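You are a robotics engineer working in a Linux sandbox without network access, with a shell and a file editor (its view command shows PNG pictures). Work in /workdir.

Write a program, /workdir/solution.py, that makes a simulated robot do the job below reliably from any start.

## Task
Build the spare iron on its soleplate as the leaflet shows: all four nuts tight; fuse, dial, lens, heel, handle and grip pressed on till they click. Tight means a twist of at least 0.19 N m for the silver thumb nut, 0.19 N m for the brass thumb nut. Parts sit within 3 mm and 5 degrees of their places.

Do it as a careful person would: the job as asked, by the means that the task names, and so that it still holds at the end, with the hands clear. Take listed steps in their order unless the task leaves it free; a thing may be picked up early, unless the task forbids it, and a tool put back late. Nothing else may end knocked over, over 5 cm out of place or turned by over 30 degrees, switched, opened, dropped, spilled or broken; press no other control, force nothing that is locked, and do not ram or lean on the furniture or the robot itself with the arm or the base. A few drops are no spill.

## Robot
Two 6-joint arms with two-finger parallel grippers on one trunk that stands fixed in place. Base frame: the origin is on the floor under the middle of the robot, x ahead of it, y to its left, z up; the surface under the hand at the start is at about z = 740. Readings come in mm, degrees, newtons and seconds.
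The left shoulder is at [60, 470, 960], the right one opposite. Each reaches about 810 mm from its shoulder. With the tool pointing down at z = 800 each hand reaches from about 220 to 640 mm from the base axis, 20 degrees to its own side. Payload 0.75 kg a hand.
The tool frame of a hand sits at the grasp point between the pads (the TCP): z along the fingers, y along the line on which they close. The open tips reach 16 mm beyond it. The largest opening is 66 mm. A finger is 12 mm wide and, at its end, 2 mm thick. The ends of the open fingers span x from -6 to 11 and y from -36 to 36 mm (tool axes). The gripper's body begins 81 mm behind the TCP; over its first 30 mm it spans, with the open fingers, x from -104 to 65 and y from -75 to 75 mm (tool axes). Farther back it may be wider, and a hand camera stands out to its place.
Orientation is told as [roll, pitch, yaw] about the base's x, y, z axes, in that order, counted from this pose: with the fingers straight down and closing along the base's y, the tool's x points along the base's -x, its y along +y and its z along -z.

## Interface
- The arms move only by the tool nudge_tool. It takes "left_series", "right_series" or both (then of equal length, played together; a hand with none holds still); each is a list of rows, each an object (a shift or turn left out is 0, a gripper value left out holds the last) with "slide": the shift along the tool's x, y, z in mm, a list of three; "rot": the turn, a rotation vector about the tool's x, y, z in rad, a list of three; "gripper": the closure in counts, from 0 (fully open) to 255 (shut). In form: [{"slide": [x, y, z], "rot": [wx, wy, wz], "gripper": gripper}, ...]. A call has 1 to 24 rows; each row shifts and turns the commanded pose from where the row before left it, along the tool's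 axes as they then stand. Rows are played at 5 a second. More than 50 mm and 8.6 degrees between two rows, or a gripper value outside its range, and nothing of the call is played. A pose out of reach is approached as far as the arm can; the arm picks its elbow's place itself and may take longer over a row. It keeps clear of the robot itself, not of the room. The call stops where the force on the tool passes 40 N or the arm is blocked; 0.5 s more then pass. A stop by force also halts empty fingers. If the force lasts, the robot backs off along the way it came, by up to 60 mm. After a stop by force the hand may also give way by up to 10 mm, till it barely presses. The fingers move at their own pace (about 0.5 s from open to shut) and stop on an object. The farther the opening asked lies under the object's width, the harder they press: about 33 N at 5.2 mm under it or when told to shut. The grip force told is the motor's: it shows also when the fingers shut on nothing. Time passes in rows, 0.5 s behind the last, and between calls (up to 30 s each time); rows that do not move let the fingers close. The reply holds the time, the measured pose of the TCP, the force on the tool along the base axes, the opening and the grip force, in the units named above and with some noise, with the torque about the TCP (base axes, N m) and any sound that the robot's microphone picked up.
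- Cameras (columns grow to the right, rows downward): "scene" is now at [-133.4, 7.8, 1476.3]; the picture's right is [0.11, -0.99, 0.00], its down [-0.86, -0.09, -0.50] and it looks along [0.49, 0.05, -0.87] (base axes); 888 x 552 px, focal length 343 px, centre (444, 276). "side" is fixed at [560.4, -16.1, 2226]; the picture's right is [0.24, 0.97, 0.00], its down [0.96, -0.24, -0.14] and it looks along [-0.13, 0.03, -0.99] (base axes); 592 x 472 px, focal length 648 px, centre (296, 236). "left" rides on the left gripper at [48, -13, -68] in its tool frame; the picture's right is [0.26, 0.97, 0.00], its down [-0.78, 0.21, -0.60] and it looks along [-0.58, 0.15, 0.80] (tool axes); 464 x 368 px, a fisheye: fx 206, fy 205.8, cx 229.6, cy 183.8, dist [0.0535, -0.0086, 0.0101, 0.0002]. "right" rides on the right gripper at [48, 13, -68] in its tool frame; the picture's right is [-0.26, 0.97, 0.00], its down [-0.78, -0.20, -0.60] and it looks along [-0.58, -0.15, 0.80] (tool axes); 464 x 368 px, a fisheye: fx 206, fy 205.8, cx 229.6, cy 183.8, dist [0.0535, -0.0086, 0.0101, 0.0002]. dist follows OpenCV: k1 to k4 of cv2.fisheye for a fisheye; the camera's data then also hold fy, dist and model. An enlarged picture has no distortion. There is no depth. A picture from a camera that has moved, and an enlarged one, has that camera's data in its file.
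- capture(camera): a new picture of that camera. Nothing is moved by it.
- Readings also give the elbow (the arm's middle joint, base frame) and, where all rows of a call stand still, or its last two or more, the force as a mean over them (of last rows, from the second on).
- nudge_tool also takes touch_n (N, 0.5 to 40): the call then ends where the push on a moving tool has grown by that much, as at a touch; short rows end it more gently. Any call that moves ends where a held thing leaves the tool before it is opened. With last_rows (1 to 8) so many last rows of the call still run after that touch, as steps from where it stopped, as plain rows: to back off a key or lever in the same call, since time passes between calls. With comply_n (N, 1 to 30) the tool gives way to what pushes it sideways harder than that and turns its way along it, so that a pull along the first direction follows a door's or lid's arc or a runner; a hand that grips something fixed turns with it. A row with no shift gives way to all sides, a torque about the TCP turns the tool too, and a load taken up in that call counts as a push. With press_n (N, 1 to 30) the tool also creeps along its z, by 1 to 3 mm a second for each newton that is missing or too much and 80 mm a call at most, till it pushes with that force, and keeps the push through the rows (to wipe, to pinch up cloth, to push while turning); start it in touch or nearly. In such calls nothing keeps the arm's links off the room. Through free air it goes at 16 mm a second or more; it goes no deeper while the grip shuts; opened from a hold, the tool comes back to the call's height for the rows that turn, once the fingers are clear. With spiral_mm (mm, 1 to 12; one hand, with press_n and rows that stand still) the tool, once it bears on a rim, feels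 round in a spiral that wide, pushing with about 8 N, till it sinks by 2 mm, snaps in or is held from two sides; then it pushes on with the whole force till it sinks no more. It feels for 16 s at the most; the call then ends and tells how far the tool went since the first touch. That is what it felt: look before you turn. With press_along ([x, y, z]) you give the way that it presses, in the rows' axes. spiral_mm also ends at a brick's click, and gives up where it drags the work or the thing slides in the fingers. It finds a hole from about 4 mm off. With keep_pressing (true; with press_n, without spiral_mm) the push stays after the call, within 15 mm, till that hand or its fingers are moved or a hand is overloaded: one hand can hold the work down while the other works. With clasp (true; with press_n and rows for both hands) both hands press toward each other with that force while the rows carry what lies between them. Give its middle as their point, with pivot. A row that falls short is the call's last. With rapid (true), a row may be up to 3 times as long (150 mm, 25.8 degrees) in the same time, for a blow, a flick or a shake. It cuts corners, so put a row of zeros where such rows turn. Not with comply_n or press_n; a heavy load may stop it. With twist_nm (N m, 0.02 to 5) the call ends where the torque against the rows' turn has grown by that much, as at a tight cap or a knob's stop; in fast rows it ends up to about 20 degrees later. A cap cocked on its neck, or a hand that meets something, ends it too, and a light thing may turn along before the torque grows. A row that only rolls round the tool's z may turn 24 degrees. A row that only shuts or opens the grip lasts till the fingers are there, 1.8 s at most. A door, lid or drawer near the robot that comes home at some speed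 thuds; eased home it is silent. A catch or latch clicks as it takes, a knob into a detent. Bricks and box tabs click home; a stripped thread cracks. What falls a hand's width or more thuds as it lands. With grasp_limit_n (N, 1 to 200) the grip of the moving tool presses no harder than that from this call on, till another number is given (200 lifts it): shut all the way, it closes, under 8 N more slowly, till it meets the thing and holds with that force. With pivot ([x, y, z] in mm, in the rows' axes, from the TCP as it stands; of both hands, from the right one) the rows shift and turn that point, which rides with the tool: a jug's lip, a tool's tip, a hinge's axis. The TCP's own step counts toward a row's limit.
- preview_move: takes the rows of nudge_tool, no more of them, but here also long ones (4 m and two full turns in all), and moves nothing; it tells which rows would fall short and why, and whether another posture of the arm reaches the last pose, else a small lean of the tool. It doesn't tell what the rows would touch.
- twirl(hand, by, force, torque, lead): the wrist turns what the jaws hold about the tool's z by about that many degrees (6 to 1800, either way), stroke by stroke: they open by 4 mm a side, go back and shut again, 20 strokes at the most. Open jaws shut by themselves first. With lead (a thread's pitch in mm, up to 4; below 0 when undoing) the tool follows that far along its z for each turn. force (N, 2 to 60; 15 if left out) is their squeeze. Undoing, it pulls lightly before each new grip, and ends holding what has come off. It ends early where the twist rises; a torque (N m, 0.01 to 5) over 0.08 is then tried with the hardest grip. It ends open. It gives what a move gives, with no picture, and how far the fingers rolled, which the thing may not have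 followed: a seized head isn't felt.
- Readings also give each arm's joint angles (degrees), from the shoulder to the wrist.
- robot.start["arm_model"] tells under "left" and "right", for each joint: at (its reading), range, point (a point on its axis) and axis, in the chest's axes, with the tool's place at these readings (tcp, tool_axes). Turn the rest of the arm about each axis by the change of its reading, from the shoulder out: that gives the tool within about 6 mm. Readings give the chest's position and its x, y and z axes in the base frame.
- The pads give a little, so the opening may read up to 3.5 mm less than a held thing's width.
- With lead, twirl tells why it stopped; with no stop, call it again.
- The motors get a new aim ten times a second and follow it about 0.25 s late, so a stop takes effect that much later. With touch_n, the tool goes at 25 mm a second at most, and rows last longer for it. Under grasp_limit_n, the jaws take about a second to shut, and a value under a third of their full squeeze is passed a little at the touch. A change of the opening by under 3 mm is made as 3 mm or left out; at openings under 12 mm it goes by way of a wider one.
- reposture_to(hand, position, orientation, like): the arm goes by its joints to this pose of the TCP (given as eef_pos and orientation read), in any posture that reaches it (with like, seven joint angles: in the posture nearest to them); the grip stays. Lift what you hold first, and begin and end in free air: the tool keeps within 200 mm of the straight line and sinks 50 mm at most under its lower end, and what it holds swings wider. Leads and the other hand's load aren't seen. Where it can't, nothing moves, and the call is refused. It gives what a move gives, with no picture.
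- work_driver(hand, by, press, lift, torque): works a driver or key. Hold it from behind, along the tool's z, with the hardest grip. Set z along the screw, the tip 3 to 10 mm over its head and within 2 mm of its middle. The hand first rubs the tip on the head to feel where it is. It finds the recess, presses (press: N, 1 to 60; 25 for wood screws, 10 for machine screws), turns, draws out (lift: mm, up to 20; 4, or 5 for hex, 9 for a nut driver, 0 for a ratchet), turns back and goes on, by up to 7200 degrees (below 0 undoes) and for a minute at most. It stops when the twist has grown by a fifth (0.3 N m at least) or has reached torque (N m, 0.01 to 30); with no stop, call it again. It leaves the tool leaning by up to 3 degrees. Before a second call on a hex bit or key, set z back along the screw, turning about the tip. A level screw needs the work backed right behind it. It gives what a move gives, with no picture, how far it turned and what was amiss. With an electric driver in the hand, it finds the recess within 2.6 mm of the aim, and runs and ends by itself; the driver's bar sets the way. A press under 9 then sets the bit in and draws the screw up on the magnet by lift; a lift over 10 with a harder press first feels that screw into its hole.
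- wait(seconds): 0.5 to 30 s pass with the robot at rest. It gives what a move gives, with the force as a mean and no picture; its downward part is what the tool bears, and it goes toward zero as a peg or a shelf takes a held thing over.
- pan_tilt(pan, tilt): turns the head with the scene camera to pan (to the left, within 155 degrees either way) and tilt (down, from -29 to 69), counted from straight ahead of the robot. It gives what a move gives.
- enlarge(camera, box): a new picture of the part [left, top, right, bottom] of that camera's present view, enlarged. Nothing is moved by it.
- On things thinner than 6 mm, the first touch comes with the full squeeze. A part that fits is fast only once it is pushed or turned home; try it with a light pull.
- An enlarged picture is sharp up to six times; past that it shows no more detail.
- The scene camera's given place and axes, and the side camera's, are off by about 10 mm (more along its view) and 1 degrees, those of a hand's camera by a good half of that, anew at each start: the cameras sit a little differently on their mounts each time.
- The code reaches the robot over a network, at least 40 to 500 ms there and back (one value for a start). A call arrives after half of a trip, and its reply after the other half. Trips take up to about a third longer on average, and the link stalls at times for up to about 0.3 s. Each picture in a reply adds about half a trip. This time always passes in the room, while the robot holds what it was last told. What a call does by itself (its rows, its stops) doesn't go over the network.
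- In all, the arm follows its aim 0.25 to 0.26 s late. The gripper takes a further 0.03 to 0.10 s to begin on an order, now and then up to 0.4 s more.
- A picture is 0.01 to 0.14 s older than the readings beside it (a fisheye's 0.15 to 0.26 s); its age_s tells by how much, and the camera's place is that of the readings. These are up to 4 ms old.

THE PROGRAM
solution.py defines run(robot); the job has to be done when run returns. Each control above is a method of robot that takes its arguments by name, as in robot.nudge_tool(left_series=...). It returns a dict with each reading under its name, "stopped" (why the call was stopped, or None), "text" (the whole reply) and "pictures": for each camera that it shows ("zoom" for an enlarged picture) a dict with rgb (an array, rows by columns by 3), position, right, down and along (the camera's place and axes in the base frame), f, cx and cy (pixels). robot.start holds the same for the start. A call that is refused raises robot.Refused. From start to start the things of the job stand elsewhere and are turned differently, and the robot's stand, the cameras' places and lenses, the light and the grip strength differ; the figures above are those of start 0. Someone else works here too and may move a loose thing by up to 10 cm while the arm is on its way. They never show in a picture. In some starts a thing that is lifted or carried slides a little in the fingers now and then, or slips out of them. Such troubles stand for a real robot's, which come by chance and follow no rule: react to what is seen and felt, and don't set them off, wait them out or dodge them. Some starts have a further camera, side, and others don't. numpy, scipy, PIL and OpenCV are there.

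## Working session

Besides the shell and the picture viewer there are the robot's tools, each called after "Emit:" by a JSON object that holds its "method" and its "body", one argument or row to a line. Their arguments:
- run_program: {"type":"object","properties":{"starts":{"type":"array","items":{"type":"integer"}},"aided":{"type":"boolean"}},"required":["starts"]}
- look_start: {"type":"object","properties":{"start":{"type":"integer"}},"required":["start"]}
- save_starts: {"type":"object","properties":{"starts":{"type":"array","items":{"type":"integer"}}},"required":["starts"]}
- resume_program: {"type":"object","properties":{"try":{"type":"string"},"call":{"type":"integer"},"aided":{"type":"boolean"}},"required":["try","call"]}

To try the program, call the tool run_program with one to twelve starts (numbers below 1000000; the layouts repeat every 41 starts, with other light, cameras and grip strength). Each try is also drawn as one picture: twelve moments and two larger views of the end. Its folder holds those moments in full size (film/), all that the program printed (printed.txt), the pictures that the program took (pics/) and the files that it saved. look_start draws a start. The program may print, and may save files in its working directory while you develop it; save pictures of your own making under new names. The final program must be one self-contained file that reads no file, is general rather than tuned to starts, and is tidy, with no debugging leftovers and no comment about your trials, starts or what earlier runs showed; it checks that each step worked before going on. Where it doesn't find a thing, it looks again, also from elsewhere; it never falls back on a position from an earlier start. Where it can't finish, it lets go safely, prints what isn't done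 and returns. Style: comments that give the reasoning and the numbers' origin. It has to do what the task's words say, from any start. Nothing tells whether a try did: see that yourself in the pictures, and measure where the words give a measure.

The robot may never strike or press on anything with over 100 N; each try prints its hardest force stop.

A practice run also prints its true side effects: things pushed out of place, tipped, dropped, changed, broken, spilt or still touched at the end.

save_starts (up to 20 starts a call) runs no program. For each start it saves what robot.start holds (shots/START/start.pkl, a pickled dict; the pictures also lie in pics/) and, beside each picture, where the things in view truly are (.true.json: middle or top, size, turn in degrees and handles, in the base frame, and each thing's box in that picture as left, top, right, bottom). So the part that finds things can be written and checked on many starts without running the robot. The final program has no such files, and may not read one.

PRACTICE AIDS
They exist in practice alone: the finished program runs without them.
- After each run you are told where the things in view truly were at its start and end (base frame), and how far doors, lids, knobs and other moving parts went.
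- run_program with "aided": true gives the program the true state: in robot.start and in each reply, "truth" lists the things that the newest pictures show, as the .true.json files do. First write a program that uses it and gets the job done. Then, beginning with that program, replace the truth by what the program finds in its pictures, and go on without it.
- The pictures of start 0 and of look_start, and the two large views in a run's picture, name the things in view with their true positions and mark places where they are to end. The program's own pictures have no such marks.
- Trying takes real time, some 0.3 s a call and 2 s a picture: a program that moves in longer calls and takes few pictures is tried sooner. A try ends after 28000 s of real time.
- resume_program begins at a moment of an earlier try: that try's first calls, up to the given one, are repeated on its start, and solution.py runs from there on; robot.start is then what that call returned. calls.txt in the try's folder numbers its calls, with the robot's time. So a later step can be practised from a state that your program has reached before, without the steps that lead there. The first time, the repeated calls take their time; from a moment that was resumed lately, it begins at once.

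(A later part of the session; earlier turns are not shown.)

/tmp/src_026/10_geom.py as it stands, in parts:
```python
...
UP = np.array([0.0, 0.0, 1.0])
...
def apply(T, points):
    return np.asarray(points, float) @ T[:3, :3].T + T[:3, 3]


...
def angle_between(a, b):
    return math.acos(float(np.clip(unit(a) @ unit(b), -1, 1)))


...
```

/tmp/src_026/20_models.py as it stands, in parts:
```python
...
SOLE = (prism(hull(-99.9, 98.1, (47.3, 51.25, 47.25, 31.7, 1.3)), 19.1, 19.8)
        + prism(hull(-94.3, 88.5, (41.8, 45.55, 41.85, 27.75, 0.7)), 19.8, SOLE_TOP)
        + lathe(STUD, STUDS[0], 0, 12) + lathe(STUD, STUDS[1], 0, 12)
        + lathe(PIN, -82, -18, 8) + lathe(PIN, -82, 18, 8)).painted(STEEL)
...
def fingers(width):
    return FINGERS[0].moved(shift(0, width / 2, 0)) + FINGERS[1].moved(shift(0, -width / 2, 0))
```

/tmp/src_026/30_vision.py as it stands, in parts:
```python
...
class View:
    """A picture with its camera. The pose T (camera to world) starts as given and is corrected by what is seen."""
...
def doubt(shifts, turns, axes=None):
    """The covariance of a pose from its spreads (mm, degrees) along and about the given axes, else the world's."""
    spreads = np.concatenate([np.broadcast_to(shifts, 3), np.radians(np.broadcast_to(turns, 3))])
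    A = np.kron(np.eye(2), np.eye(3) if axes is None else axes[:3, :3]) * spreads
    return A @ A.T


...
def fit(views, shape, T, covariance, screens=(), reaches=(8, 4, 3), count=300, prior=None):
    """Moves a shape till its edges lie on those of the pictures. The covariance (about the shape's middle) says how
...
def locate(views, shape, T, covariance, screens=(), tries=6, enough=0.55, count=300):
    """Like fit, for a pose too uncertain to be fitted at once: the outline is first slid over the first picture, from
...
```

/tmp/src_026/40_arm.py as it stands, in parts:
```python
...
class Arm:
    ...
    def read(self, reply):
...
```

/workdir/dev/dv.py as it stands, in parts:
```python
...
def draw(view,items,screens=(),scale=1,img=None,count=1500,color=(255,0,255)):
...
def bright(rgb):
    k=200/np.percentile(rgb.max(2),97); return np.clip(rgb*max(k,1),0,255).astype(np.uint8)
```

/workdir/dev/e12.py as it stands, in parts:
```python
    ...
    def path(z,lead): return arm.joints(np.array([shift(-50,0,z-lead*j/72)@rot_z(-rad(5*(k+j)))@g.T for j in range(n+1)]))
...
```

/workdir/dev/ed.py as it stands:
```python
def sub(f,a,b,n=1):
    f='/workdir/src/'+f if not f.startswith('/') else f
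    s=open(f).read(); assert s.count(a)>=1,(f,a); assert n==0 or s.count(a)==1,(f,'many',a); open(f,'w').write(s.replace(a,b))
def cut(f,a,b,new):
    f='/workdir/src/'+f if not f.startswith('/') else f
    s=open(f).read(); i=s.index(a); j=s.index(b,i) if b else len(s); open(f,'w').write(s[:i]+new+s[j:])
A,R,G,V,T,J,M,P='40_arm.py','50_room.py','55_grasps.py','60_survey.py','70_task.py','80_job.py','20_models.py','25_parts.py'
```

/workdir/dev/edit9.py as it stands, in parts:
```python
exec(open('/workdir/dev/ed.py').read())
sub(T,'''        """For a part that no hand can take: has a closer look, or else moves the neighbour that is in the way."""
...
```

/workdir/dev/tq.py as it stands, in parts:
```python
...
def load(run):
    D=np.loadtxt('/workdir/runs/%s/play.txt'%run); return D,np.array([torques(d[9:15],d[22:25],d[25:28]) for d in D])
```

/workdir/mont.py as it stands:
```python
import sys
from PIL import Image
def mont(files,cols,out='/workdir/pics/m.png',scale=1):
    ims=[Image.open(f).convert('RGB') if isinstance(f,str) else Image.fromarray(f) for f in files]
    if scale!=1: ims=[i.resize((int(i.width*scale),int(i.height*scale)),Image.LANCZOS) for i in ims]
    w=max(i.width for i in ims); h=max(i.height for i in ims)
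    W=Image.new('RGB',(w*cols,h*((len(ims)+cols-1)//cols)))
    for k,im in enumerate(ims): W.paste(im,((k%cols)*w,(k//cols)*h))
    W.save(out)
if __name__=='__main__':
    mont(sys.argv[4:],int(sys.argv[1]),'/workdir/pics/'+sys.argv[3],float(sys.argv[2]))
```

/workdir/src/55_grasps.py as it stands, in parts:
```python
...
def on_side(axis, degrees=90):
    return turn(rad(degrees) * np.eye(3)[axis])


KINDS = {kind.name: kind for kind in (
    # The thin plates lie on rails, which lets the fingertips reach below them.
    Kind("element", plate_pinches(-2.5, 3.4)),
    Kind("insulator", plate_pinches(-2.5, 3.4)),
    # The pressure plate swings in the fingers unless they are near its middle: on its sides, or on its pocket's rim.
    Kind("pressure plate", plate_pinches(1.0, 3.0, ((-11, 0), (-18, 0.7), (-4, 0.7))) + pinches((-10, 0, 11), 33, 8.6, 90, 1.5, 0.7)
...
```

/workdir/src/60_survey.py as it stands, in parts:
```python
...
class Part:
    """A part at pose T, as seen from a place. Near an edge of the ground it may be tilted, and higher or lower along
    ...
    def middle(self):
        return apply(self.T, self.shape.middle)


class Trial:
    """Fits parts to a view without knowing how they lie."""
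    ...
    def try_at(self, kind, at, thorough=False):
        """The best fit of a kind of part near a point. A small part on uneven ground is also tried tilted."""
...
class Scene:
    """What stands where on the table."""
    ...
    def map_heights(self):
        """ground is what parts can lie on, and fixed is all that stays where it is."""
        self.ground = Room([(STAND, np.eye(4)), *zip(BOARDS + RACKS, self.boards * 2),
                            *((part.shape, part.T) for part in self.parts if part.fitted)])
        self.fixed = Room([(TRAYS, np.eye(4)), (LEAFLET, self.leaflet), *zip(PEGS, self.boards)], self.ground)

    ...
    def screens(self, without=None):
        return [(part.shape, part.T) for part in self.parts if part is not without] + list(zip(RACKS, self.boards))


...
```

```bash
cd /workdir && cat dev/dv.py; grep -n "lens\|skirt" src/55_grasps.py; grep -n "class Kind" -A32 src/55_grasps.py; python3 - <<'E'
import pickle
d=pickle.load(open('runs/027_start37/pk/052.pkl','rb'))
print(d.keys()); 
for t in d['truth']: print(t)
E
```

```text
# dev helpers: loads src/*.py up to a given prefix
import glob,os,pickle,json,sys,time
def _load(upto='99'):
    for f in sorted(glob.glob('/workdir/src/*.py')):
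        if os.path.basename(f)[:2]<=upto: exec(compile(open(f).read(),f,'exec'),globals())
_load(os.environ.get('UPTO','99'))
from PIL import Image
np.set_printoptions(suppress=True,precision=2,linewidth=200)
sys.path.insert(0,'/workdir')
from mont import mont
def loadpic(path):
    d=json.load(open(path[:-4]+'.json')); d['rgb']=np.array(Image.open(path).convert('RGB')); return d
def draw(view,items,screens=(),scale=1,img=None,count=1500,color=(255,0,255)):
    if img is None: img=cv2.resize(view.rgb,None,fx=scale,fy=scale,interpolation=cv2.INTER_CUBIC)
    for k,(sh,T) in enumerate(items):
        E=Edges(view,sh,T,list(screens)+[it for j,it in enumerate(items) if j!=k],count)
        if not len(E): continue
        p=(E.p+0.5)*scale-0.5
        for q in np.round(p).astype(int):
            if 0<=q[0]<img.shape[1] and 0<=q[1]<img.shape[0]: img[q[1],q[0]]=color
    return img
def rectify(views,x0,x1,y0,y1,z,res=4,T=np.eye(4),grid=10):
    # top view in frame T: columns +x, rows -y
    xs=x0+(np.arange(int((x1-x0)*res))+.5)/res; ys=y1-(np.arange(int((y1-y0)*res))+.5)/res
    X,Y=np.meshgrid(xs,ys); P=apply(T,np.dstack([X,Y,np.full_like(X,z)]))
    out=np.zeros((*X.shape,3),np.uint8)
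    for v in views:
        p=v.project(P).astype(np.float32); ok=v.inside(p,0)
        out[ok]=cv2.remap(v.rgb,p,None,cv2.INTER_CUBIC)[ok]
    if grid:
        for x in np.arange(np.ceil(x0/grid)*grid,x1,grid):
            c=int((x-x0)*res); out[::4,c]=(255,0,0); cv2.putText(out,'%d'%x,(c+1,10),0,0.33,(0,0,255),1)
        for y in np.arange(np.ceil(y0/grid)*grid+1e-6,y1,grid):
            c=int((y1-y)*res); out[c,::4]=(255,0,0); cv2.putText(out,'%d'%round(y),(1,c-1),0,0.33,(0,0,255),1)
    return out
def tpose(t): return shift(t['centre'])@rot_z(rad(t['yaw']))
def run005():
    P='/workdir/runs/005_start0/pics/%03d_zoom.png'
    C=pickle.load(open('/workdir/dev/cam005.pkl','rb'))
    g1,g2=[white_balance(loadpic('/workdir/runs/005_start0/pics/000_%s.png'%c)['rgb']) for c in ('side','scene')]
    side=[View(loadpic(P%i),g1) for i in range(82,102,2)]; scene=[View(loadpic(P%i),g2) for i in range(83,102,2)]
    for v in side: v.T=C['side']
    for v in scene: v.T=C['scene']
    return side,scene
J0=shift(480,39,740)@rot_z(rad(-90))
def triang(v1,p1,v2,p2):
    A=np.zeros((3,3)); b=np.zeros(3)
    for v,p in ((v1,p1),(v2,p2)):
        d=v.rays(np.array(p,float)); M=np.eye(3)-np.outer(d,d); A+=M; b+=M@v.T[:3,3]
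    return np.linalg.solve(A,b)
def camtool(side):
    s=1 if side=='left' else -1
    u,_,vt=np.linalg.svd(np.array([[.256*s,.9667,0],[-.7758,.2054*s,-.5966],[-.5767,.1528*s,.8025]]).T); return pose(u@vt,(47.5,-12.6*s,-68.5))
def loadlog(run):
    L=pickle.load(open('/workdir/runs/%s/log.pkl'%run,'rb')); out=[]
    for e in L:
        if 'png' in e:
            rgb=cv2.imdecode(e['png'],cv2.IMREAD_UNCHANGED); T=e['T']
            pic=dict(rgb=rgb,right=T[:3,0],down=T[:3,1],along=T[:3,2],position=T[:3,3],f=e['f'][0],fy=e['f'][1],cx=e['centre'][0]+.5,cy=e['centre'][1]+.5)
            if e['dist'] is not None: pic.update(dist=e['dist'],model='fisheye')
            v=View(pic,e['gains']); v.q=e['q']; e['v']=v
        out.append(e)
    return out
def bright(rgb):
    k=200/np.percentile(rgb.max(2),97); return np.clip(rgb*max(k,1),0,255).astype(np.uint8)
39:    """The skirt is too wide for the hand, and is taken by its wall: at either side, or at the rear. Its long sides do
108:    Kind("skirt", wall_pinches()),
115:    Kind("lens", pinches((0, 0, 5.5), 14, 1.2, slack=2.0, depth=1.5), 24, rests=[on_side(1), on_side(1, 180)],
59:class Kind:
60-    """A kind of part.
61-
62-    Its twins are the turns that leave it the same, its doubles those that leave its outline much the same, and its
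63-    rests are the ways it can lie. A small part has a body (its sizes along x, y and z, the last negative if it can't be
64-    taken by its ends) by which it can be held however it lies. Its weight (N) counts only where it makes the arm sag.
65-    """
66-
67-    def __init__(self, name, grasps, turns=1, either_end=False, rests=(), body=None, doubles=(), weight=0.0):
68-        self.name, self.shape, self.grasps, self.round = name, SHAPES[name], grasps, turns > 2
69-        self.spots, self.weight, self.heavy = SPOTS.get(name, ()), weight, weight > 5
70-        self.doubles = [turn(np.radians(double), self.shape.middle) for double in doubles]
71-        ends = [np.eye(4)] + [turn((0, math.pi, 0), self.shape.middle)] * either_end
72-        self.twins = np.array([rot_z(2 * math.pi * k / turns) @ end for k in range(turns) for end in ends])
73-        self.rests = [shift(0, 0, -apply(R, self.shape.points)[:, 2].min()) @ R for R in (np.eye(4), *rests)]
74-        self.leeway = []  # turns out of a rest from which it falls back into that rest
75-        for rest, axis in itertools.product(self.rests[1:] if body else (), range(3)):
76-            if abs(rest[2, axis]) < 0.1 and body[axis] > 0:
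77-                heading = math.degrees(math.atan2(rest[1, axis], rest[0, axis])) + 90
78-                self.take_lying(rest, (0, 0, abs(body[2]) / 2), body[axis], heading)
79-
80-    def take_lying(self, rest, at, width, heading, cost=1.0):
81-        """Adds grasps about a point of the part for when it lies in one of its rests."""
82-        self.grasps += [Grasp(inv(rest) @ grasp.T, width, cost, 2.0)
83-                        for grasp in pinches(apply(rest, at), width, 1.5, heading, depth=2)]
84-
85-
86-def on_side(axis, degrees=90):
87-    return turn(rad(degrees) * np.eye(3)[axis])
88-
89-
90-KINDS = {kind.name: kind for kind in (
91-    # The thin plates lie on rails, which lets the fingertips reach below them.
dict_keys(['tag', 'name_', 'prior', 'doubt', 'found', 'fitted', 'views', 'parts', 'boards', 'leaflet', 'base', 'tool', 'width', 'in_hand', 'as_taken', 'truth'])
{'name': 'brown heating element', 'centre': [452.0, 349.0, 758.0], 'size': [137.0, 56.0, 4.0], 'yaw': -90.0, 'tilt': 0, 'foot_top_z': [756.0, 760.0]}
{'name': 'white insulating plate', 'centre': [538.0, 348.0, 758.0], 'size': [137.0, 56.0, 4.0], 'yaw': -89.0, 'tilt': 0, 'foot_top_z': [756.0, 760.0]}
{'name': 'black pressure plate', 'centre': [523.0, 510.0, 747.0], 'size': [137.0, 56.0, 14.0], 'yaw': 170.0, 'tilt': 0, 'foot_top_z': [740.0, 754.0]}
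{'name': 'white spacer', 'centre': [489.0, 460.0, 747.0], 'size': [16.0, 16.0, 17.0], 'yaw': -179.0, 'tilt': 90, 'foot_top_z': [737.0, 758.0]}
{'name': 'white spacer', 'centre': [536.0, 146.0, 756.0], 'size': [16.0, 16.0, 17.0], 'yaw': 45.0, 'tilt': 0, 'foot_top_z': [748.0, 765.0]}
{'name': 'blue thermostat', 'centre': [602.0, 226.0, 768.0], 'size': [26.0, 32.0, 41.0], 'yaw': -150.0, 'tilt': 0, 'foot_top_z': [748.0, 789.0]}
{'name': 'white terminal block', 'centre': [531.0, 70.0, 776.0], 'size': [18.0, 48.0, 20.0], 'yaw': -90.0, 'tilt': 0, 'foot_top_z': [766.0, 786.0]}
{'name': 'teal skirt', 'centre': [531.0, -11.0, 772.0], 'size': [204.0, 106.0, 25.0], 'yaw': -90.0, 'tilt': 0, 'foot_top_z': [760.0, 785.0]}
{'name': 'cream hood', 'centre': [532.0, -9.0, 804.0], 'size': [196.0, 99.0, 38.0], 'yaw': -90.0, 'tilt': 0, 'foot_top_z': [785.0, 823.0]}
{'name': 'silver thumb nut', 'centre': [508.0, 248.0, 753.0], 'size': [25.0, 25.0, 11.0], 'yaw': -118.0, 'tilt': 0, 'foot_top_z': [748.0, 759.0]}
{'name': 'silver thumb nut', 'centre': [397.0, 201.0, 753.0], 'size': [25.0, 25.0, 11.0], 'yaw': -179.0, 'tilt': 0, 'foot_top_z': [748.0, 759.0]}
{'name': 'red fuse', 'centre': [531.0, 70.0, 787.0], 'size': [14.0, 24.0, 14.0], 'yaw': -91.0, 'tilt': 0, 'foot_top_z': [780.0, 794.0]}
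{'name': 'brass thumb nut', 'centre': [375.0, -380.0, 753.0], 'size': [25.0, 25.0, 11.0], 'yaw': -90.0, 'tilt': 0, 'foot_top_z': [748.0, 759.0]}
{'name': 'brass thumb nut', 'centre': [351.0, -337.0, 753.0], 'size': [25.0, 25.0, 11.0], 'yaw': -105.0, 'tilt': 0, 'foot_top_z': [748.0, 759.0]}
{'name': 'heat dial', 'centre': [518.0, -452.0, 754.0], 'size': [40.0, 40.0, 12.0], 'yaw': -114.0, 'tilt': 0, 'foot_top_z': [748.0, 760.0]}
{'name': 'orange lamp lens', 'centre': [597.0, -490.0, 747.0], 'size': [14.0, 14.0, 13.0], 'yaw': -159.0, 'tilt': 130, 'foot_top_z': [735.0, 759.0]}
```

```bash
cd /workdir && sed -n 1,58p src/55_grasps.py; sed -n 90,150p src/55_grasps.py; python3 - <<'E'
import json,glob,collections
t=collections.defaultdict(list)
for s in range(40):
    seen=set()
    for f in glob.glob('shots/%d/pics/*.true.json'%s):
        d=json.load(open(f)); d=d if isinstance(d,list) else d.get('things',[])
        for x in d:
            k=(x['name'],tuple(x['centre']))
            if k not in seen and x.get('tilt',0)>12: t[x['name']].append((s,x['tilt']))
            seen.add(k)
for k,v in t.items(): print(k,v)
E
```

```text
# ---------------------------------------------------------------------------------------------------------------------
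# How parts are held, and by which arm. The jig lies at the limit of the arms' reach, so the hands have to lean, and
# a part that no single hold takes from where it lies to where it belongs is set down and taken anew on the way.
# ---------------------------------------------------------------------------------------------------------------------

HOVER = 45.0  # how far above a part the hand looks at it
PLAY, LEAST_PLAY = 8.0, 4.0  # how much wider than a part the fingers pass it: as a rule, and where room is short


class Grasp:
    """A tool pose in a part's axes, the part's width there, a cost, and how much higher it may be taken if need be.
    The fingers come straight down, but where one has to get under the part they slide the last so many mm lengthwise."""

    def __init__(self, T, width, cost, slack, slide=0.0):
        self.T, self.width, self.cost, self.slack, self.slide = T, width, cost, slack, slide


def pinches(at, width, floor, heading=0, cost=0.0, slack=3.0, depth=4.0, leans=(0, 10, 20, 27, 34, 41, 48, 55), slide=0.0):
    """Grasps about a point that lean either way along a heading (degrees) and close across it. The fingertips go past
    the point by depth, or till their lower corner (5 mm from their middle) is at the floor."""
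    grasps = []
    for lean in sorted({way * rad(lean) for lean in leans for way in (1, -1)}):
        past = min(depth, (at[2] - floor - 5 * abs(math.sin(lean))) / max(math.cos(lean), 0.1))
        grasps += [Grasp(pointing(at, rad(heading), lean, roll) @ shift(0, 0, past), width, cost, slack, slide)
                   for roll in (0, math.pi)]
    return grasps


def plate_pinches(floor, slack, places=((-12, 0), (-28, 0.3), (-45, 1.2), (3, 0.8))):
    """Grasps across a plate at places along it, each with a cost. Its sides are parallel behind its middle (x = -10),
    and taper ahead of it."""
    return [grasp for x, cost in places
            for grasp in pinches((x, 0, 3), np.interp(x, (-28, -12, 3), (56.5, 55.8, 54)), floor, cost=cost, slack=slack, depth=7)]


def wall_pinches():
    """The skirt is too wide for the hand, and is taken by its wall: at either side, or at the rear. Its long sides do
    not show how far along them the fingers are, so the camera has to be on the side of the nearer end."""
    sides = [grasp for x, y, slope, end, cost in ((-35, 48.9, -1.5, -1, 0.1), (-50, 49.1, 0.5, -1, 0), (-75, 48, 4, -1, 0.8),
                                                  (10, 44.3, -12, 1, 0.3), (28, 39.7, -17, 1, 0.2))
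             for way in (1, -1) for grasp in pinches((x, way * y, 17), 5.2, 9, way * slope, cost, depth=8)
             if grasp.T[0, 0] * end > 0]
    for grasp in sides:
        grasp.cost += 3 * max(-grasp.T[2, 0], 0) ** 2  # from underneath, the camera only grazes the wall
    return sides + pinches((-98.2, 0, 17), 5.2, 9, 90, 1.5, depth=8)


def hood_pinches():
    """The hood is taken by its ridge. A camera that is low beside it sees little but the hood's end."""
    grasps = [grasp for x, width, cost in ((-22, 56, 0), (-45, 57, 0.6), (-5, 55.5, 0.4))
              for grasp in pinches((x, 0, 22), width, 15, cost=cost, depth=6)]
    for grasp in grasps:
        grasp.cost += 3 * max(-grasp.T[2, 0], 0) ** 2
    return grasps


KINDS = {kind.name: kind for kind in (
    # The thin plates lie on rails, which lets the fingertips reach below them.
    Kind("element", plate_pinches(-2.5, 3.4)),
    Kind("insulator", plate_pinches(-2.5, 3.4)),
    # The pressure plate swings in the fingers unless they are near its middle: on its sides, or on its pocket's rim.
    Kind("pressure plate", plate_pinches(1.0, 3.0, ((-11, 0), (-18, 0.7), (-4, 0.7))) + pinches((-10, 0, 11), 33, 8.6, 90, 1.5, 0.7)
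         + pinches((-10, 0, 11), 38.6, 8.6, 0, 1.5, 0.7), weight=7.2),
    Kind("silver nut", pinches((0, 0, 5.5), 24.7, 1.5), 24, True, [on_side(1)], (24.7, 24.7, 11)),
    # Only 6 mm lie between the terminal block's place and the plates, so across its width it is best held high up.
    Kind("terminal block", pinches((0, 0, 7), 48, 2, cost=0.2) + pinches((0, 0, 10), 18, 7.5, 90, 0.6, 1.5), 2,
         rests=[on_side(1), on_side(0)], body=(18, 48, -14), doubles=[(0, 0, 0), (0, 180, 0)]),
    # The thermostat's lowest 5.6 mm go into its pocket.
    Kind("thermostat", pinches((0, 0, 11.5), 31.8, 7, slack=2.0) + pinches((0, 0, 11.5), 25.6, 7, 90, slack=2.0), 2,
         rests=[on_side(1), on_side(0)], body=(25.6, 31.8, -15.8)),
    Kind("spacer", pinches((0, 0, 8.5), 16, 3, depth=2.5), 24, True, [on_side(1)], (16, 16, 17)),
    Kind("fuse", pinches((0, 0, 7), 23.7, 2, depth=2) + pinches((0, 0, 7), 13.7, 2, 90, depth=2), 2,
         rests=[on_side(1), on_side(0), on_side(1, 180)], body=(13.7, 23.7, 13.8),
         doubles=[(0, angle, 0) for angle in (0, 90, 180, 270)]),
    Kind("skirt", wall_pinches()),
    Kind("hood", hood_pinches(), weight=1.5),
    Kind("brass nut", pinches((0, 0, 5.5), 24.7, 1.5), 24, True, [on_side(1)], (24.7, 24.7, 11)),
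    # The heel is taken by its lug, by the top of its plate, or by the plate's edges.
    Kind("heel", pinches((-1, 0, 5), 36, 1.2) + pinches((-23.3, 0, 40), 6.6, 25, 90, 1.0, depth=7, slide=25)
         + pinches((-23.3, 0, 32), 53, -20, 0, 9, depth=9, leans=range(72, 140, 8)),
         rests=[on_side(1, 56.9), on_side(1, -90)]),
    Kind("lens", pinches((0, 0, 5.5), 14, 1.2, slack=2.0, depth=1.5), 24, rests=[on_side(1), on_side(1, 180)],
         body=(14, 14, 13), doubles=[(0, 0, 0), (0, 180, 0)]),
    Kind("dial", [grasp for heading in range(0, 180, 15) for grasp in pinches((0, 0, 6), 39.4, 1.5, heading)],
         doubles=[(0, 0, angle) for angle in range(0, 360, 4)]),
    # The handle is taken by its bar or, once it has toppled, by a leg.
    Kind("handle", [grasp for x, cost in ((-12, 0), (-27, 0.3)) for grasp in pinches((x, 0, 46.4), 33.2, 38, cost=cost, depth=7)]
         + [grasp for x, cost in zip(STUDS, (1, 1.5))
            for grasp in pinches((x, 0, 8), 36.8, 1.5, 90, cost, leans=(62, 70, 80, 92, 104, 116, 128, 140, 152), slide=36)],
         rests=[on_side(0, angle) for angle in (92, -92, 160, -160)]),
    Kind("grip", [grasp for x, width, cost in ((-23, 33.4, 0), (-45, 34, 0.8), (0, 33, 0.8)) for grasp in pinches(
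        (x, 0, 4), width, -1.0, cost=cost, slack=2.0, depth=6)], rests=[on_side(1, 180)], doubles=[(0, 0, 0), (180, 0, 0)]))}
# Between its faces, the terminal block can be taken only beside its pins.
for end in (-17, 17):
    KINDS["terminal block"].take_lying(KINDS["terminal block"].rests[1], (0, end, 7), 14, 90, 2.5)
# The heel can't stand. Set down on its lower edge, it leans over onto its lug, 57 degrees from upright.
del KINDS["heel"].rests[0]
KINDS["heel"].leeway = [turn((0, -rad(angle), 0), np.array([-20, 0, -47.5])) for angle in (15, 30, 45)]
# The handle falls back onto its legs from up to 33 degrees. A grip that lies on its back is turned end over end.
KINDS["handle"].leeway = [turn((rad(angle), 0, 0), np.array([0, -18.7 * np.sign(angle), 0])) for angle in (12, -12, 20, -20)]
KINDS["grip"].take_lying(KINDS["grip"].rests[1], (-23, 0, 3), 33.4, 0)
KINDS["grip"].leeway = [turn((0, rad(angle), 0), np.array([BAR[-(angle > 0), 0], 0, 0])) for angle in (66, -66, 74, -74)]


def strain(arm, poses, above, reserve=2.5):
    """A cost for holding the tool at poses, and a height above them: for leaning, and for joints near their limits.
    Plans keep some degrees in reserve, for the part that does not sit in the hand just as planned."""
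    room = np.minimum(joint_room(arm.joints(poses)), joint_room(arm.joints(shift(0, 0, above) @ poses)))
    lean = np.arccos(np.clip(-poses[..., 2, 2], -1, 1))
    cost = 0.6 * (lean / rad(45)) ** 2 + 1.5 * np.maximum(1 - room / rad(15), 0) ** 2
    return np.where((room > rad(reserve - 1)) & (lean < rad(64 - reserve)), cost, np.inf)


def overload(arm, poses):
    """A cost for the torque on the shoulder with the pressure plate in the hand. By the links' weights it goes with
    this sum of the wrist's and the tool's reach, and near 1300 mm the shoulder can hold the arm but no longer raise it."""
    q = arm.joints(poses)
white spacer [(1, 90), (5, 90), (6, 90), (11, 90), (14, 90), (15, 90), (20, 90), (23, 90), (24, 90), (27, 90), (30, 90), (31, 90), (33, 90), (34, 90), (37, 90)]
brass thumb nut [(1, 25), (4, 36), (5, 43), (13, 31), (14, 37), (15, 26), (16, 35), (17, 25), (19, 26), (19, 37), (22, 26), (24, 25), (26, 24), (26, 37), (27, 43), (27, 42), (30, 25), (36, 37), (38, 31)]
silver thumb nut [(2, 40), (3, 31), (6, 28), (10, 26), (12, 40), (14, 27), (16, 34), (17, 36), (19, 25), (23, 40), (24, 39), (30, 29), (31, 24)]
heat dial [(3, 19), (9, 21), (21, 17), (22, 18)]
black pressure plate [(5, 19), (7, 14), (16, 16), (26, 17), (29, 19)]
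blue thermostat [(9, 17), (19, 30), (36, 17)]
red fuse [(9, 90), (18, 32), (25, 24), (27, 28), (30, 18), (33, 90)]
orange lamp lens [(20, 90), (24, 90), (25, 90), (31, 90), (33, 180), (37, 130), (38, 94), (39, 180)]
white terminal block [(30, 90), (37, 90)]
```

```bash
cd /workdir && cat > dev/pk.py <<'E'
import sys; sys.path.insert(0,'/workdir/dev')
from dv import *
import dv
dv.note=lambda *a: None
TRUE={'element':'brown heating element','insulator':'white insulating plate','pressure plate':'black pressure plate','spacer':'white spacer','thermostat':'blue thermostat','terminal block':'white terminal block','skirt':'teal skirt','hood':'cream hood','silver nut':'silver thumb nut','fuse':'red fuse','brass nut':'brass thumb nut','dial':'heat dial','lens':'orange lamp lens'}
def unpack(e):
    T=e['T']; pic=dict(rgb=cv2.imdecode(e['png'],cv2.IMREAD_UNCHANGED),right=T[:3,0],down=T[:3,1],along=T[:3,2],position=T[:3,3],f=e['f'][0],fy=e['f'][1],cx=e['centre'][0]+.5,cy=e['centre'][1]+.5)
    if e['dist'] is not None: pic.update(dist=e['dist'],model='fisheye')
    v=View(pic,e['gains']); v.q=e.get('q')
    if 'seen' in e: v.seen=e['seen']
    return v
class D: pass
def load(f):
    if not f.endswith('.pkl'): r,n=f.split(':'); f='/workdir/runs/%s/pk/%s.pkl'%(r,n.zfill(3))
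    k=pickle.load(open(f,'rb')); d=D(); d.__dict__.update(k); d.f=f
    d.views=[unpack(e) for e in k['views']]
    sc=d.scene=Scene(None); sc.boards=k['boards']; sc.leaflet=k['leaflet']; sc.map_heights()
    d.part=None
    for name,T,fitted in k['parts']:
        p=Part(KINDS[name],T,sc.ground,np.array([0,-500,800.])); p.fitted=fitted; sc.parts.append(p)
        if name==k.get('name_') and np.allclose(T,k['prior']): d.part=p; p.doubt=k['doubt']
    sc.map_heights()
    d.blinds=None if k['tool'] is None else (fingers(k['width']),k['tool'])
    d.true=None
    if d.part is not None:
        d.screens=[d.blinds,*sc.screens(d.part),(SOLE,np.eye(4))]
        c=[t for t in k['truth'] if t['name']==TRUE.get(d.name_)]
        if c:
            t=min(c,key=lambda t:np.linalg.norm(apply(d.base,t['centre'])-d.part.middle())); d.true=apply(d.base,t['centre']); d.tilt=t['tilt']; d.yaw=t['yaw']+math.degrees(math.atan2(d.base[1,0],d.base[0,0]))
    return d
def dumps(run='027',name=None,tag=None):
    for nf in sorted(glob.glob('/workdir/runs/%s_start*/notes.txt'%run)):
        for l in open(nf):
            w=l.split()
            if len(w)>4 and w[3] in('hold','examine') and '[' in l:
                nm=l.split(w[3]+' ',1)[1].split(' [')[0]; n=int(l.split('[')[1].split(']')[0])
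                if (name is None or nm==name) and (tag is None or w[3]==tag): yield nf.split('/')[-2]+':%d'%n
def tilt(T): return math.degrees(angle_between(T[:3,2],UP))
def show(d,T,shape=None,scale=1,text='',k=0):
    v=d.views[k]; img=cv2.resize(bright(v.rgb),None,fx=scale,fy=scale,interpolation=cv2.INTER_CUBIC)
    img=draw(v,[(shape or d.part.shape,T)],[d.blinds],scale,img); cv2.putText(img,text,(4,14),0,.5,(255,0,0),1); return img
E
cat > dev/l1.py <<'E'
from pk import *
ims=[]
for f in dumps(name=sys.argv[1],tag='examine'):
    d=load(f)
    if d.part is None or d.fitted or d.true is None: continue
    t0=time.time(); o=Trial(d.views[0],d.scene,d.screens).try_at(d.part.kind,d.part.middle(),True); o2=fit(d.views,d.part.shape,o.T,doubt(2,4),d.screens)
    print(f,'true',d.tilt,'old %.0f'%tilt(d.found),'new %.0f sup %.2f %.2f n%d ev %.1f'%(tilt(o.T),o.support,o2.support,o.count,o.evidence),(apply(o.T,d.part.shape.middle)-d.true).round(1),'%.1fs'%(time.time()-t0),'BAD' if abs(tilt(o.T)-d.tilt)>15 else '')
E
python3 - <<'E'
exec(open('/workdir/dev/ed.py').read())
sub(G,'rests=[on_side(1), on_side(1, 180)],\n         body=(14, 14, 13)','rests=[on_side(1), on_side(1, 130), on_side(1, 180)],\n         body=(14, 14, 13)')
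E
export OMP_NUM_THREADS=1 OPENBLAS_NUM_THREADS=1; python3 dev/l1.py lens
```

```text
027_start3:37 true 0 old 3 new 2 sup 0.74 0.74 n115 ev 0.0 [ 1.1 -4.  -0.7] 0.3s 
027_start3:39 true 0 old 4 new 2 sup 0.67 0.70 n117 ev 0.0 [ 0.3 -5.9 -0.6] 0.3s 
027_start30:56 true 0 old 6 new 2 sup 0.71 0.69 n114 ev 0.0 [-15.5  15.6  -1. ] 0.4s 
027_start30:58 true 90 old 90 new 90 sup 0.63 0.63 n222 ev 1.0 [-15.1  15.9  -0.1] 0.3s 
027_start30:59 true 90 old 89 new 89 sup 0.82 0.81 n119 ev 0.0 [-15.2  14.2  -0.7] 0.3s 
027_start33:50 true 180 old 179 new 179 sup 0.66 0.66 n203 ev 1.0 [-2.8  1.3  2.4] 0.3s 
027_start33:53 true 90 old 90 new 88 sup 0.70 0.71 n123 ev 0.0 [-4.7 -1.4 -0.8] 0.3s 
027_start33:60 true 31 old 2 new 29 sup 0.76 0.77 n123 ev 0.0 [-7.1 -1.4 -0.8] 0.5s 
027_start33:62 true 31 old 30 new 27 sup 0.68 0.67 n118 ev 0.0 [-6.7 -1.6 -0.2] 0.5s 
027_start33:74 true 0 old 2 new 3 sup 0.67 0.67 n116 ev 0.0 [-6.2 -1.  -1.3] 0.4s 
027_start37:52 true 130 old 86 new 131 sup 0.62 0.65 n213 ev 1.0 [10.5  5.4 -1.4] 0.3s 
027_start37:54 true 130 old 74 new 131 sup 0.62 0.63 n212 ev 1.0 [10.   6.4 -1.4] 0.3s 
027_start37:56 true 130 old 72 new 130 sup 0.63 0.65 n221 ev 1.0 [9.8 5.9 0.4] 0.3s 
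027_start37:58 true 130 old 10 new 126 sup 0.75 0.74 n190 ev 0.0 [10.4  4.6 -0.1] 0.3s 
027_start37:60 true 130 old 13 new 132 sup 0.68 0.71 n222 ev 1.0 [10.7  3.9 -0. ] 0.3s 
027_start37:62 true 130 old 167 new 131 sup 0.65 0.66 n218 ev 1.0 [10.2  5.  -1. ] 0.3s 
027_start37:64 true 130 old 68 new 130 sup 0.59 0.69 n186 ev 0.0 [10.1  6.3 -0.2] 0.3s 
027_start37:66 true 130 old 80 new 130 sup 0.63 0.63 n188 ev 1.0 [10.4  5.4  0.6] 0.3s 
027_start37:68 true 130 old 96 new 129 sup 0.68 0.66 n192 ev 0.0 [10.5  4.4  0. ] 0.3s 
027_start37:70 true 130 old 94 new 132 sup 0.62 0.64 n217 ev 1.0 [10.5  4.7 -0.1] 0.3s 
027_start37:72 true 130 old 9 new 132 sup 0.60 0.64 n230 ev 1.0 [11.   4.4  0.8] 0.3s 
027_start37:74 true 130 old 167 new 132 sup 0.54 0.58 n229 ev 1.0 [11.1  3.9  1.1] 0.3s 
027_start37:76 true 130 old 166 new 128 sup 0.68 0.65 n190 ev 0.0 [10.7  3.8  0.2] 0.3s 
027_start37:78 true 130 old 88 new 131 sup 0.63 0.63 n215 ev 1.0 [10.4  4.5 -0.5] 0.3s 
027_start37:80 true 130 old 73 new 132 sup 0.61 0.63 n219 ev 1.0 [10.3  5.4 -0.2] 0.3s 
027_start37:82 true 130 old 88 new 130 sup 0.65 0.65 n223 ev 1.0 [9.8 4.8 2.1] 0.3s 
027_start37:84 true 130 old 97 new 128 sup 0.66 0.66 n192 ev 0.0 [10.6  3.4  0.6] 0.3s 
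027_start37:86 true 130 old 99 new 100 sup 0.66 0.67 n125 ev 0.0 [9.7 4.5 0.2] 0.3s BAD
027_start37:88 true 130 old 103 new 130 sup 0.65 0.65 n192 ev 1.0 [10.4  5.8 -0.7] 0.3s 
027_start37:90 true 130 old 103 new 129 sup 0.68 0.74 n190 ev 0.0 [10.6  3.5  0.7] 0.3s 
027_start37:92 true 130 old 96 new 131 sup 0.68 0.66 n216 ev 1.0 [10.2  4.8 -0.3] 0.3s 
027_start37:94 true 130 old 72 new 127 sup 0.73 0.77 n177 ev 0.0 [11.9  6.7 -2.2] 0.3s 
027_start37:96 true 130 old 100 new 130 sup 0.63 0.65 n208 ev 1.0 [10.1  5.5 -0.6] 0.3s 
027_start37:100 true 130 old 90 new 128 sup 0.81 0.80 n120 ev 0.0 [ 9.6  4.8 -0.5] 0.3s 
027_start37:102 true 130 old 88 new 130 sup 0.79 0.77 n198 ev 1.0 [10.5  3.1 -0.4] 0.3s 
027_start37:104 true 130 old 88 new 130 sup 0.66 0.68 n232 ev 1.0 [10.4  4.1  0.8] 0.3s 
027_start37:106 true 130 old 86 new 130 sup 0.59 0.63 n206 ev 1.0 [10.1  3.9  0.5] 0.3s 
027_start37:108 true 130 old 84 new 129 sup 0.53 0.56 n213 ev 1.0 [9.8 3.7 0.9] 0.3s 
027_start37:110 true 130 old 89 new 130 sup 0.66 0.63 n197 ev 0.0 [10.5  4.6 -0.1] 0.3s 
027_start37:112 true 130 old 91 new 130 sup 0.78 0.79 n127 ev 0.0 [ 9.8  4.6 -0.6] 0.3s 
027_start37:114 true 130 old 96 new 130 sup 0.80 0.78 n194 ev 1.0 [10.5  3.3 -0.3] 0.3s 
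027_start37:116 true 130 old 108 new 130 sup 0.75 0.72 n198 ev 1.0 [ 9.9  4.6 -0.5] 0.3s 
027_start37:118 true 130 old 86 new 131 sup 0.61 0.63 n219 ev 1.0 [10.7  4.7 -1.3] 0.3s 
027_start37:120 true 130 old 16 new 130 sup 0.61 0.63 n227 ev 1.0 [10.7  4.4 -0.7] 0.3s 
027_start7:35 true 0 old 1 new 1 sup 0.69 0.73 n116 ev 0.0 [  9.3 -15.9  -0.3] 0.4s 
027_start9:39 true 0 old 4 new 3 sup 0.70 0.68 n118 ev 0.0 [-13.2  17.5   0.2] 0.3s 
```

```bash
cd /workdir && cat > dev/l2.py <<'E'
from pk import *
for f in dumps(tag='examine'):
    d=load(f)
    if d.part is None or d.fitted or d.true is None or d.part.shape.radius>40 or 'start37' in f and d.name_=='lens': continue
    found=locate(d.views,d.part.shape,d.part.T,d.part.doubt,d.screens,4,0.5)
    o=Trial(d.views[0],d.scene,d.screens).try_at(d.part.kind,d.part.middle(),True); o2=fit(d.views,d.part.shape,o.T,doubt(2,4),d.screens)
    e=lambda T: min(abs(tilt(T@w)-d.tilt) for w in d.part.kind.twins)
    if max(e(found.T),e(o2.T))>6 or abs(found.support-o2.support)>.06: print(f,d.name_,'true',d.tilt,'loc err %.0f sup %.2f n%d'%(e(found.T),found.support,found.count),'| trial err %.0f sup %.2f n%d'%(e(o2.T),o2.support,o2.count),'apart %.1f'%np.linalg.norm(apply(found.T,d.part.shape.middle)-apply(o2.T,d.part.shape.middle)))
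E
export OMP_NUM_THREADS=1 OPENBLAS_NUM_THREADS=1; time python3 dev/l2.py
```

```text
027_start0:47 thermostat true 119 loc err 26 sup 0.26 n451 | trial err 22 sup 0.27 n443 apart 4.9
027_start0:49 thermostat true 119 loc err 24 sup 0.22 n522 | trial err 25 sup 0.34 n521 apart 4.6
027_start0:51 thermostat true 119 loc err 8 sup 0.29 n524 | trial err 26 sup 0.37 n508 apart 2.3
027_start0:53 thermostat true 119 loc err 27 sup 0.16 n510 | trial err 28 sup 0.14 n325 apart 36.3
027_start0:55 thermostat true 119 loc err 29 sup 0.30 n494 | trial err 31 sup 0.33 n506 apart 13.7
027_start0:57 thermostat true 119 loc err 1 sup 0.66 n394 | trial err 24 sup 0.32 n455 apart 7.1
027_start0:58 thermostat true 119 loc err 1 sup 0.64 n370 | trial err 8 sup 0.23 n380 apart 22.4
027_start0:77 fuse true 180 loc err 6 sup 0.61 n410 | trial err 0 sup 0.71 n413 apart 4.8
027_start0:85 fuse true 90 loc err 1 sup 0.74 n416 | trial err 89 sup 0.74 n415 apart 0.2
027_start13:50 fuse true 0 loc err 2 sup 0.52 n396 | trial err 43 sup 0.63 n350 apart 3.0
027_start13:52 fuse true 0 loc err 32 sup 0.55 n398 | trial err 2 sup 0.61 n373 apart 3.1
027_start13:54 fuse true 0 loc err 30 sup 0.57 n319 | trial err 1 sup 0.58 n376 apart 2.4
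027_start13:61 fuse true 180 loc err 90 sup 0.41 n422 | trial err 8 sup 0.59 n454 apart 8.8
027_start13:75 fuse true 0 loc err 5 sup 0.54 n395 | trial err 0 sup 0.67 n395 apart 1.2
027_start13:99 fuse true 0 loc err 4 sup 0.70 n389 | trial err 6 sup 0.78 n360 apart 2.1
027_start24:35 silver nut true 90 loc err 2 sup 0.27 n434 | trial err 0 sup 0.55 n370 apart 8.9
027_start24:50 terminal block true 70 loc err 40 sup 0.77 n455 | trial err 0 sup 0.73 n556 apart 5.6
027_start24:51 terminal block true 70 loc err 39 sup 0.71 n450 | trial err 36 sup 0.71 n533 apart 0.7
027_start24:52 terminal block true 70 loc err 40 sup 0.64 n533 | trial err 68 sup 0.30 n523 apart 11.1
027_start24:53 terminal block true 70 loc err 40 sup 0.79 n497 | trial err 48 sup 0.34 n570 apart 25.9
027_start24:56 terminal block true 90 loc err 0 sup 0.58 n570 | trial err 0 sup 0.67 n510 apart 5.6
027_start30:56 lens true 0 loc err 6 sup 0.65 n144 | trial err 3 sup 0.69 n144 apart 1.8
027_start33:10 fuse true 90 loc err 4 sup 0.77 n386 | trial err 85 sup 0.80 n343 apart 1.5
027_start33:11 fuse true 90 loc err 1 sup 0.74 n421 | trial err 89 sup 0.74 n421 apart 0.1
027_start33:23 fuse true 180 loc err 1 sup 0.71 n408 | trial err 9 sup 0.78 n361 apart 4.2
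027_start33:32 fuse true 90 loc err 0 sup 0.60 n345 | trial err 2 sup 0.76 n427 apart 1.2
027_start33:60 lens true 31 loc err 29 sup 0.56 n148 | trial err 1 sup 0.77 n156 apart 0.1
027_start37:3 terminal block true 90 loc err 0 sup 0.78 n498 | trial err 72 sup 0.27 n520 apart 11.7
027_start37:11 fuse true 0 loc err 6 sup 0.57 n392 | trial err 3 sup 0.64 n390 apart 3.7
027_start37:17 fuse true 0 loc err 1 sup 0.54 n392 | trial err 3 sup 0.62 n392 apart 0.3
027_start5:8 fuse true 0 loc err 1 sup 0.82 n352 | trial err 90 sup 0.81 n267 apart 0.2
027_start9:1 terminal block true 0 loc err 1 sup 0.79 n531 | trial err 1 sup 0.86 n503 apart 0.0
027_start9:7 fuse true 90 loc err 1 sup 0.68 n391 | trial err 86 sup 0.83 n387 apart 2.5
027_start9:10 fuse true 90 loc err 1 sup 0.73 n414 | trial err 87 sup 0.73 n414 apart 0.5
real	1m49.366s
user	1m48.006s
sys	0m0.797s
```

```bash
cd /workdir && cat > dev/l3.py <<'E'
from pk import *
ims=[]
for f in sys.argv[2:]:
    d=load(f); ims.append(show(d,d.found,scale=2,text=f))
mont(ims,2,'/workdir/pics/%s.png'%sys.argv[1])
E
export OMP_NUM_THREADS=1; grep -h -E "(hold|examine) skirt" runs/027_start*/notes.txt | wc -l; for s in 9 37 5 33 7 3 19 30 35; do echo $s; grep -E "(hold|examine|check|seat|TROUBLE) skirt" runs/027_start$s/notes.txt | cut -d' ' -f4- | cut -c1-100 | head -12; done; python3 dev/l3.py z3 027_start5:13 027_start5:14 027_start5:16 027_start5:18
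```

```text
99
9
examine skirt [16] sup 0.76 n508 step [ 1.2 -0.5  0.1] [-1.3  0.7 -0. ]
examine skirt [17] sup 0.71 n487 step [ 0.1  0.  -0.2] [-0.9 -0.  -0. ]
examine skirt [18] sup 0.75 n492 step [-0.5  0.5  0.2] [0.4 0.1 0.2]
hold skirt [19] sup 0.46 n198 step [-0.6  1.   2.6] [ 1.2 -3.4  1. ]
hold skirt [20] sup 0.51 n397 step [-2.3  1.3 -1. ] [ 1.  -0.   0.7]
hold skirt [21] sup 0.56 n393 step [-0.4  0.7 -0.3] [-0.2 -0.1  0.1]
seat skirt -0.4 0.0 [ 0.9 -2.9 -0.4]
examine skirt [23] sup 0.74 n477 step [-0.2 -0.4  3.6] [4.8 1.3 2.9]
check skirt 3.2 3.2 5.3 None
examine skirt [24] sup 0.75 n552 step [ 0.6 -0.3  0.7] [ 0.3 -0.7 -0.3]
check skirt 3.6 3.9 5.3 None
examine skirt [25] sup 0.72 n496 step [-0.9 -0.2 -0.3] [-0.   0.  -0.3]
37
examine skirt [39] sup 0.70 n494 step [ 1.3 -0.4  1.4] [ 0.   0.7 -0. ]
hold skirt [40] sup 0.75 n212 step [ 3.7 -2.4  1.1] [ 0.5 -0.1 -3.3]
hold skirt [41] sup 0.76 n421 step [ 0.1 -0.6  0.3] [ 0.7 -0.3 -0.5]
hold skirt [42] sup 0.72 n423 step [ 0.1 -0.1  0.4] [-0.3 -0.  -0.1]
seat skirt -0.4 0.0 [ 0.4  0.2 -0.4]
examine skirt [44] sup 0.70 n467 step [-0.   1.  -0.6] [0.5 1.  0.4]
check skirt 1.5 -1.0 1.1 None
5
examine skirt [13] sup 0.76 n510 step [ 0.9 -0.4  0.7] [-0.9  0.8  0.3]
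hold skirt [14] sup 0.56 n206 step [-0.6 -1.6  0.9] [ 1.1 -0.7 -2.6]
hold skirt [15] sup 0.60 n391 step [-0.9 -0.9  0.4] [ 1.3 -1.5 -1.4]
hold skirt [16] sup 0.64 n391 step [ 0.2 -0.2 -0.2] [ 0.2  0.2 -0.3]
seat skirt 1.0 0.0 [-0.8  0.1  1. ]
examine skirt [18] sup 0.64 n434 step [ 0.1  0.8 -0.7] [ 0.5  1.7 -1. ]
check skirt 1.1 0.3 2.2 None
33
examine skirt [37] sup 0.72 n490 step [ 0.5 -1.  -0.8] [-2.2  1.2  0.2]
hold skirt [38] sup 0.53 n202 step [-1.4  2.6  0.3] [3.3 1.5 2.8]
hold skirt [39] sup 0.77 n420 step [-0.8 -0.   1.8] [ 1.4 -2.1  0.3]
hold skirt [40] sup 0.76 n421 step [-0.1 -0.2  0.4] [ 0.3 -0.2 -0.1]
seat skirt 0.8 0.0 [-0.2  0.8  0.8]
examine skirt [42] sup 0.70 n434 step [-0.8  0.5 -1.7] [0.4 1.  0.8]
check skirt 1.2 -0.9 1.4 None
7
examine skirt [1] sup 0.69 n523 step [ 0.8  0.6 -1.5] [0.1 0.8 0.4]
hold skirt [2] sup 0.66 n212 step [ 0.7 -0.5 -0.2] [ 1.3 -0.5 -0.5]
hold skirt [3] sup 0.69 n402 step [-0.3 -1.5  2. ] [-0.   0.8  0.7]
examine skirt [4] sup 0.62 n534 step [-1.2 -1.4  0.3] [-0.9  0.3 -0.6]
hold skirt [5] sup 0.40 n222 step [-0.3  0.4  3.7] [-0.7 -2.5  0.4]
hold skirt [6] sup 0.70 n395 step [-4.3 -4.4 -2.8] [-0.9  3.1 -5.5]
hold skirt [7] sup 0.65 n395 step [-0.1 -0.1  0.2] [ 0.3  0.1 -0.1]
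seat skirt -0.1 0.0 [ 0.5  1.3 -0.1]
examine skirt [9] sup 0.70 n483 step [-0.6 -1.  -0.1] [ 0.7 -1.  -0.8]
check skirt 0.2 -0.2 1.9 None
3
examine skirt [1] sup 0.72 n479 step [ 0.5 -0.3 -0.1] [-0.2  0.1  0.1]
hold skirt [2] sup 0.65 n198 step [ 4.2 -2.3 -0.1] [ 0.8  0.3 -3.9]
TROUBLE skirt the part slipped out of the fingers (test)
examine skirt [3] sup 0.77 n471 step [ 0.9  1.2 -0.7] [-0.1  2.3  2.2]
hold skirt [4] sup 0.56 n197 step [ 1.  -1.6  0.6] [ 0.1 -1.  -3.1]
hold skirt [5] sup 0.76 n399 step [ 3.6 -0.7 -0.5] [ 0.7  0.1 -0.8]
hold skirt [6] sup 0.75 n399 step [ 0.2 -0.1  0.1] [-0.1  0.  -0.1]
seat skirt -0.2 0.0 [ 0.2  0.6 -0.2]
examine skirt [8] sup 0.74 n462 step [-1.   0.4  0.2] [-0.   0.3 -0. ]
check skirt 1.3 -0.0 0.3 None
19
examine skirt [1] sup 0.78 n511 step [0.7 1.  1. ] [-1.   0.7  0.4]
hold skirt [2] sup 0.47 n224 step [-2.1  1.1  4. ] [ 1.2 -3.9  1.3]
hold skirt [3] sup 0.52 n433 step [-1.2  1.  -0.9] [0.9 0.3 0.6]
hold skirt [4] sup 0.59 n429 step [-1.   0.8 -0.5] [-0.1  0.1  0.3]
seat skirt 0.0 0.0 [ 0. -2.  0.]
examine skirt [6] sup 0.61 n392 step [1.1 0.3 2.6] [1.5 0.1 1.1]
check skirt 2.0 2.7 1.5 None
examine skirt [7] sup 0.70 n549 step [-0.6 -2.   0.9] [ 2.6 -0.1  1.3]
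check skirt 3.7 3.6 4.4 None
examine skirt [8] sup 0.76 n496 step [-0.6  0.1  0.2] [ 0.9 -0.3 -0.3]
check skirt 3.6 3.8 5.0 None
examine skirt [9] sup 0.69 n485 step [ 0.1 -0.1  0.3] [-0.6  0.6  0.3]
30
examine skirt [1] sup 0.70 n519 step [ 0.4  0.9 -2.2] [0.6 1.5 0.8]
hold skirt [2] sup 0.65 n230 step [ 0.3 -1.1  1.4] [0.7 0.1 0.7]
TROUBLE skirt the part slipped out of the fingers (test)
examine skirt [3] sup 0.64 n527 step [ 2.7 -4.8  5.3] [ 0.6 -2.4 -2.7]
hold skirt [4] sup 0.55 n238 step [-0.1 -0.9  2.1] [ 1.7 -1.3 -0.9]
hold skirt [5] sup 0.53 n471 step [-0.5 -0.3 -1.3] [ 0.7  0.6 -0.1]
hold skirt [6] sup 0.56 n472 step [0.6 0.3 0.6] [-0.4 -0.   0.2]
seat skirt 0.2 0.0 [-0.5 -0.1  0.2]
examine skirt [8] sup 0.65 n512 step [ 0.6 -0.1  3. ] [-0.  -0.6  0.4]
check skirt 0.3 3.2 0.8 None
examine skirt [9] sup 0.72 n497 step [-2.6 -0.3  0.3] [ 0.2 -0.8 -0.2]
check skirt 2.6 3.5 1.4 None
35
examine skirt [1] sup 0.74 n526 step [ 1.   0.3 -0.8] [0.2 0.6 0.5]
hold skirt [2] sup 0.52 n221 step [ 2.2 -0.3  4.3] [ 3.9 -1.4  2.8]
hold skirt [3] sup 0.56 n410 step [3.5 0.3 0.3] [-0.2  0.1  1.3]
examine skirt [4] sup 0.74 n540 step [ 2.7  0.9 -0.2] [ 0.1 -0.1  1.3]
hold skirt [5] sup 0.69 n228 step [-6.2  4.7  0.4] [1.2 0.5 6.1]
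hold skirt [6] sup 0.68 n430 step [ 0.2 -0.1 -0.1] [ 0.1  0.2 -0.1]
hold skirt [7] sup 0.66 n427 step [ 0.  -0.3  0.3] [-0.6  0.2  0.1]
seat skirt -1.3 0.0 [ 0.1 -0.  -1.3]
examine skirt [9] sup 0.76 n464 step [0.7 0.9 0.7] [ 0.4 -0.7 -0.7]
check skirt 1.1 -0.6 0.9 None
```

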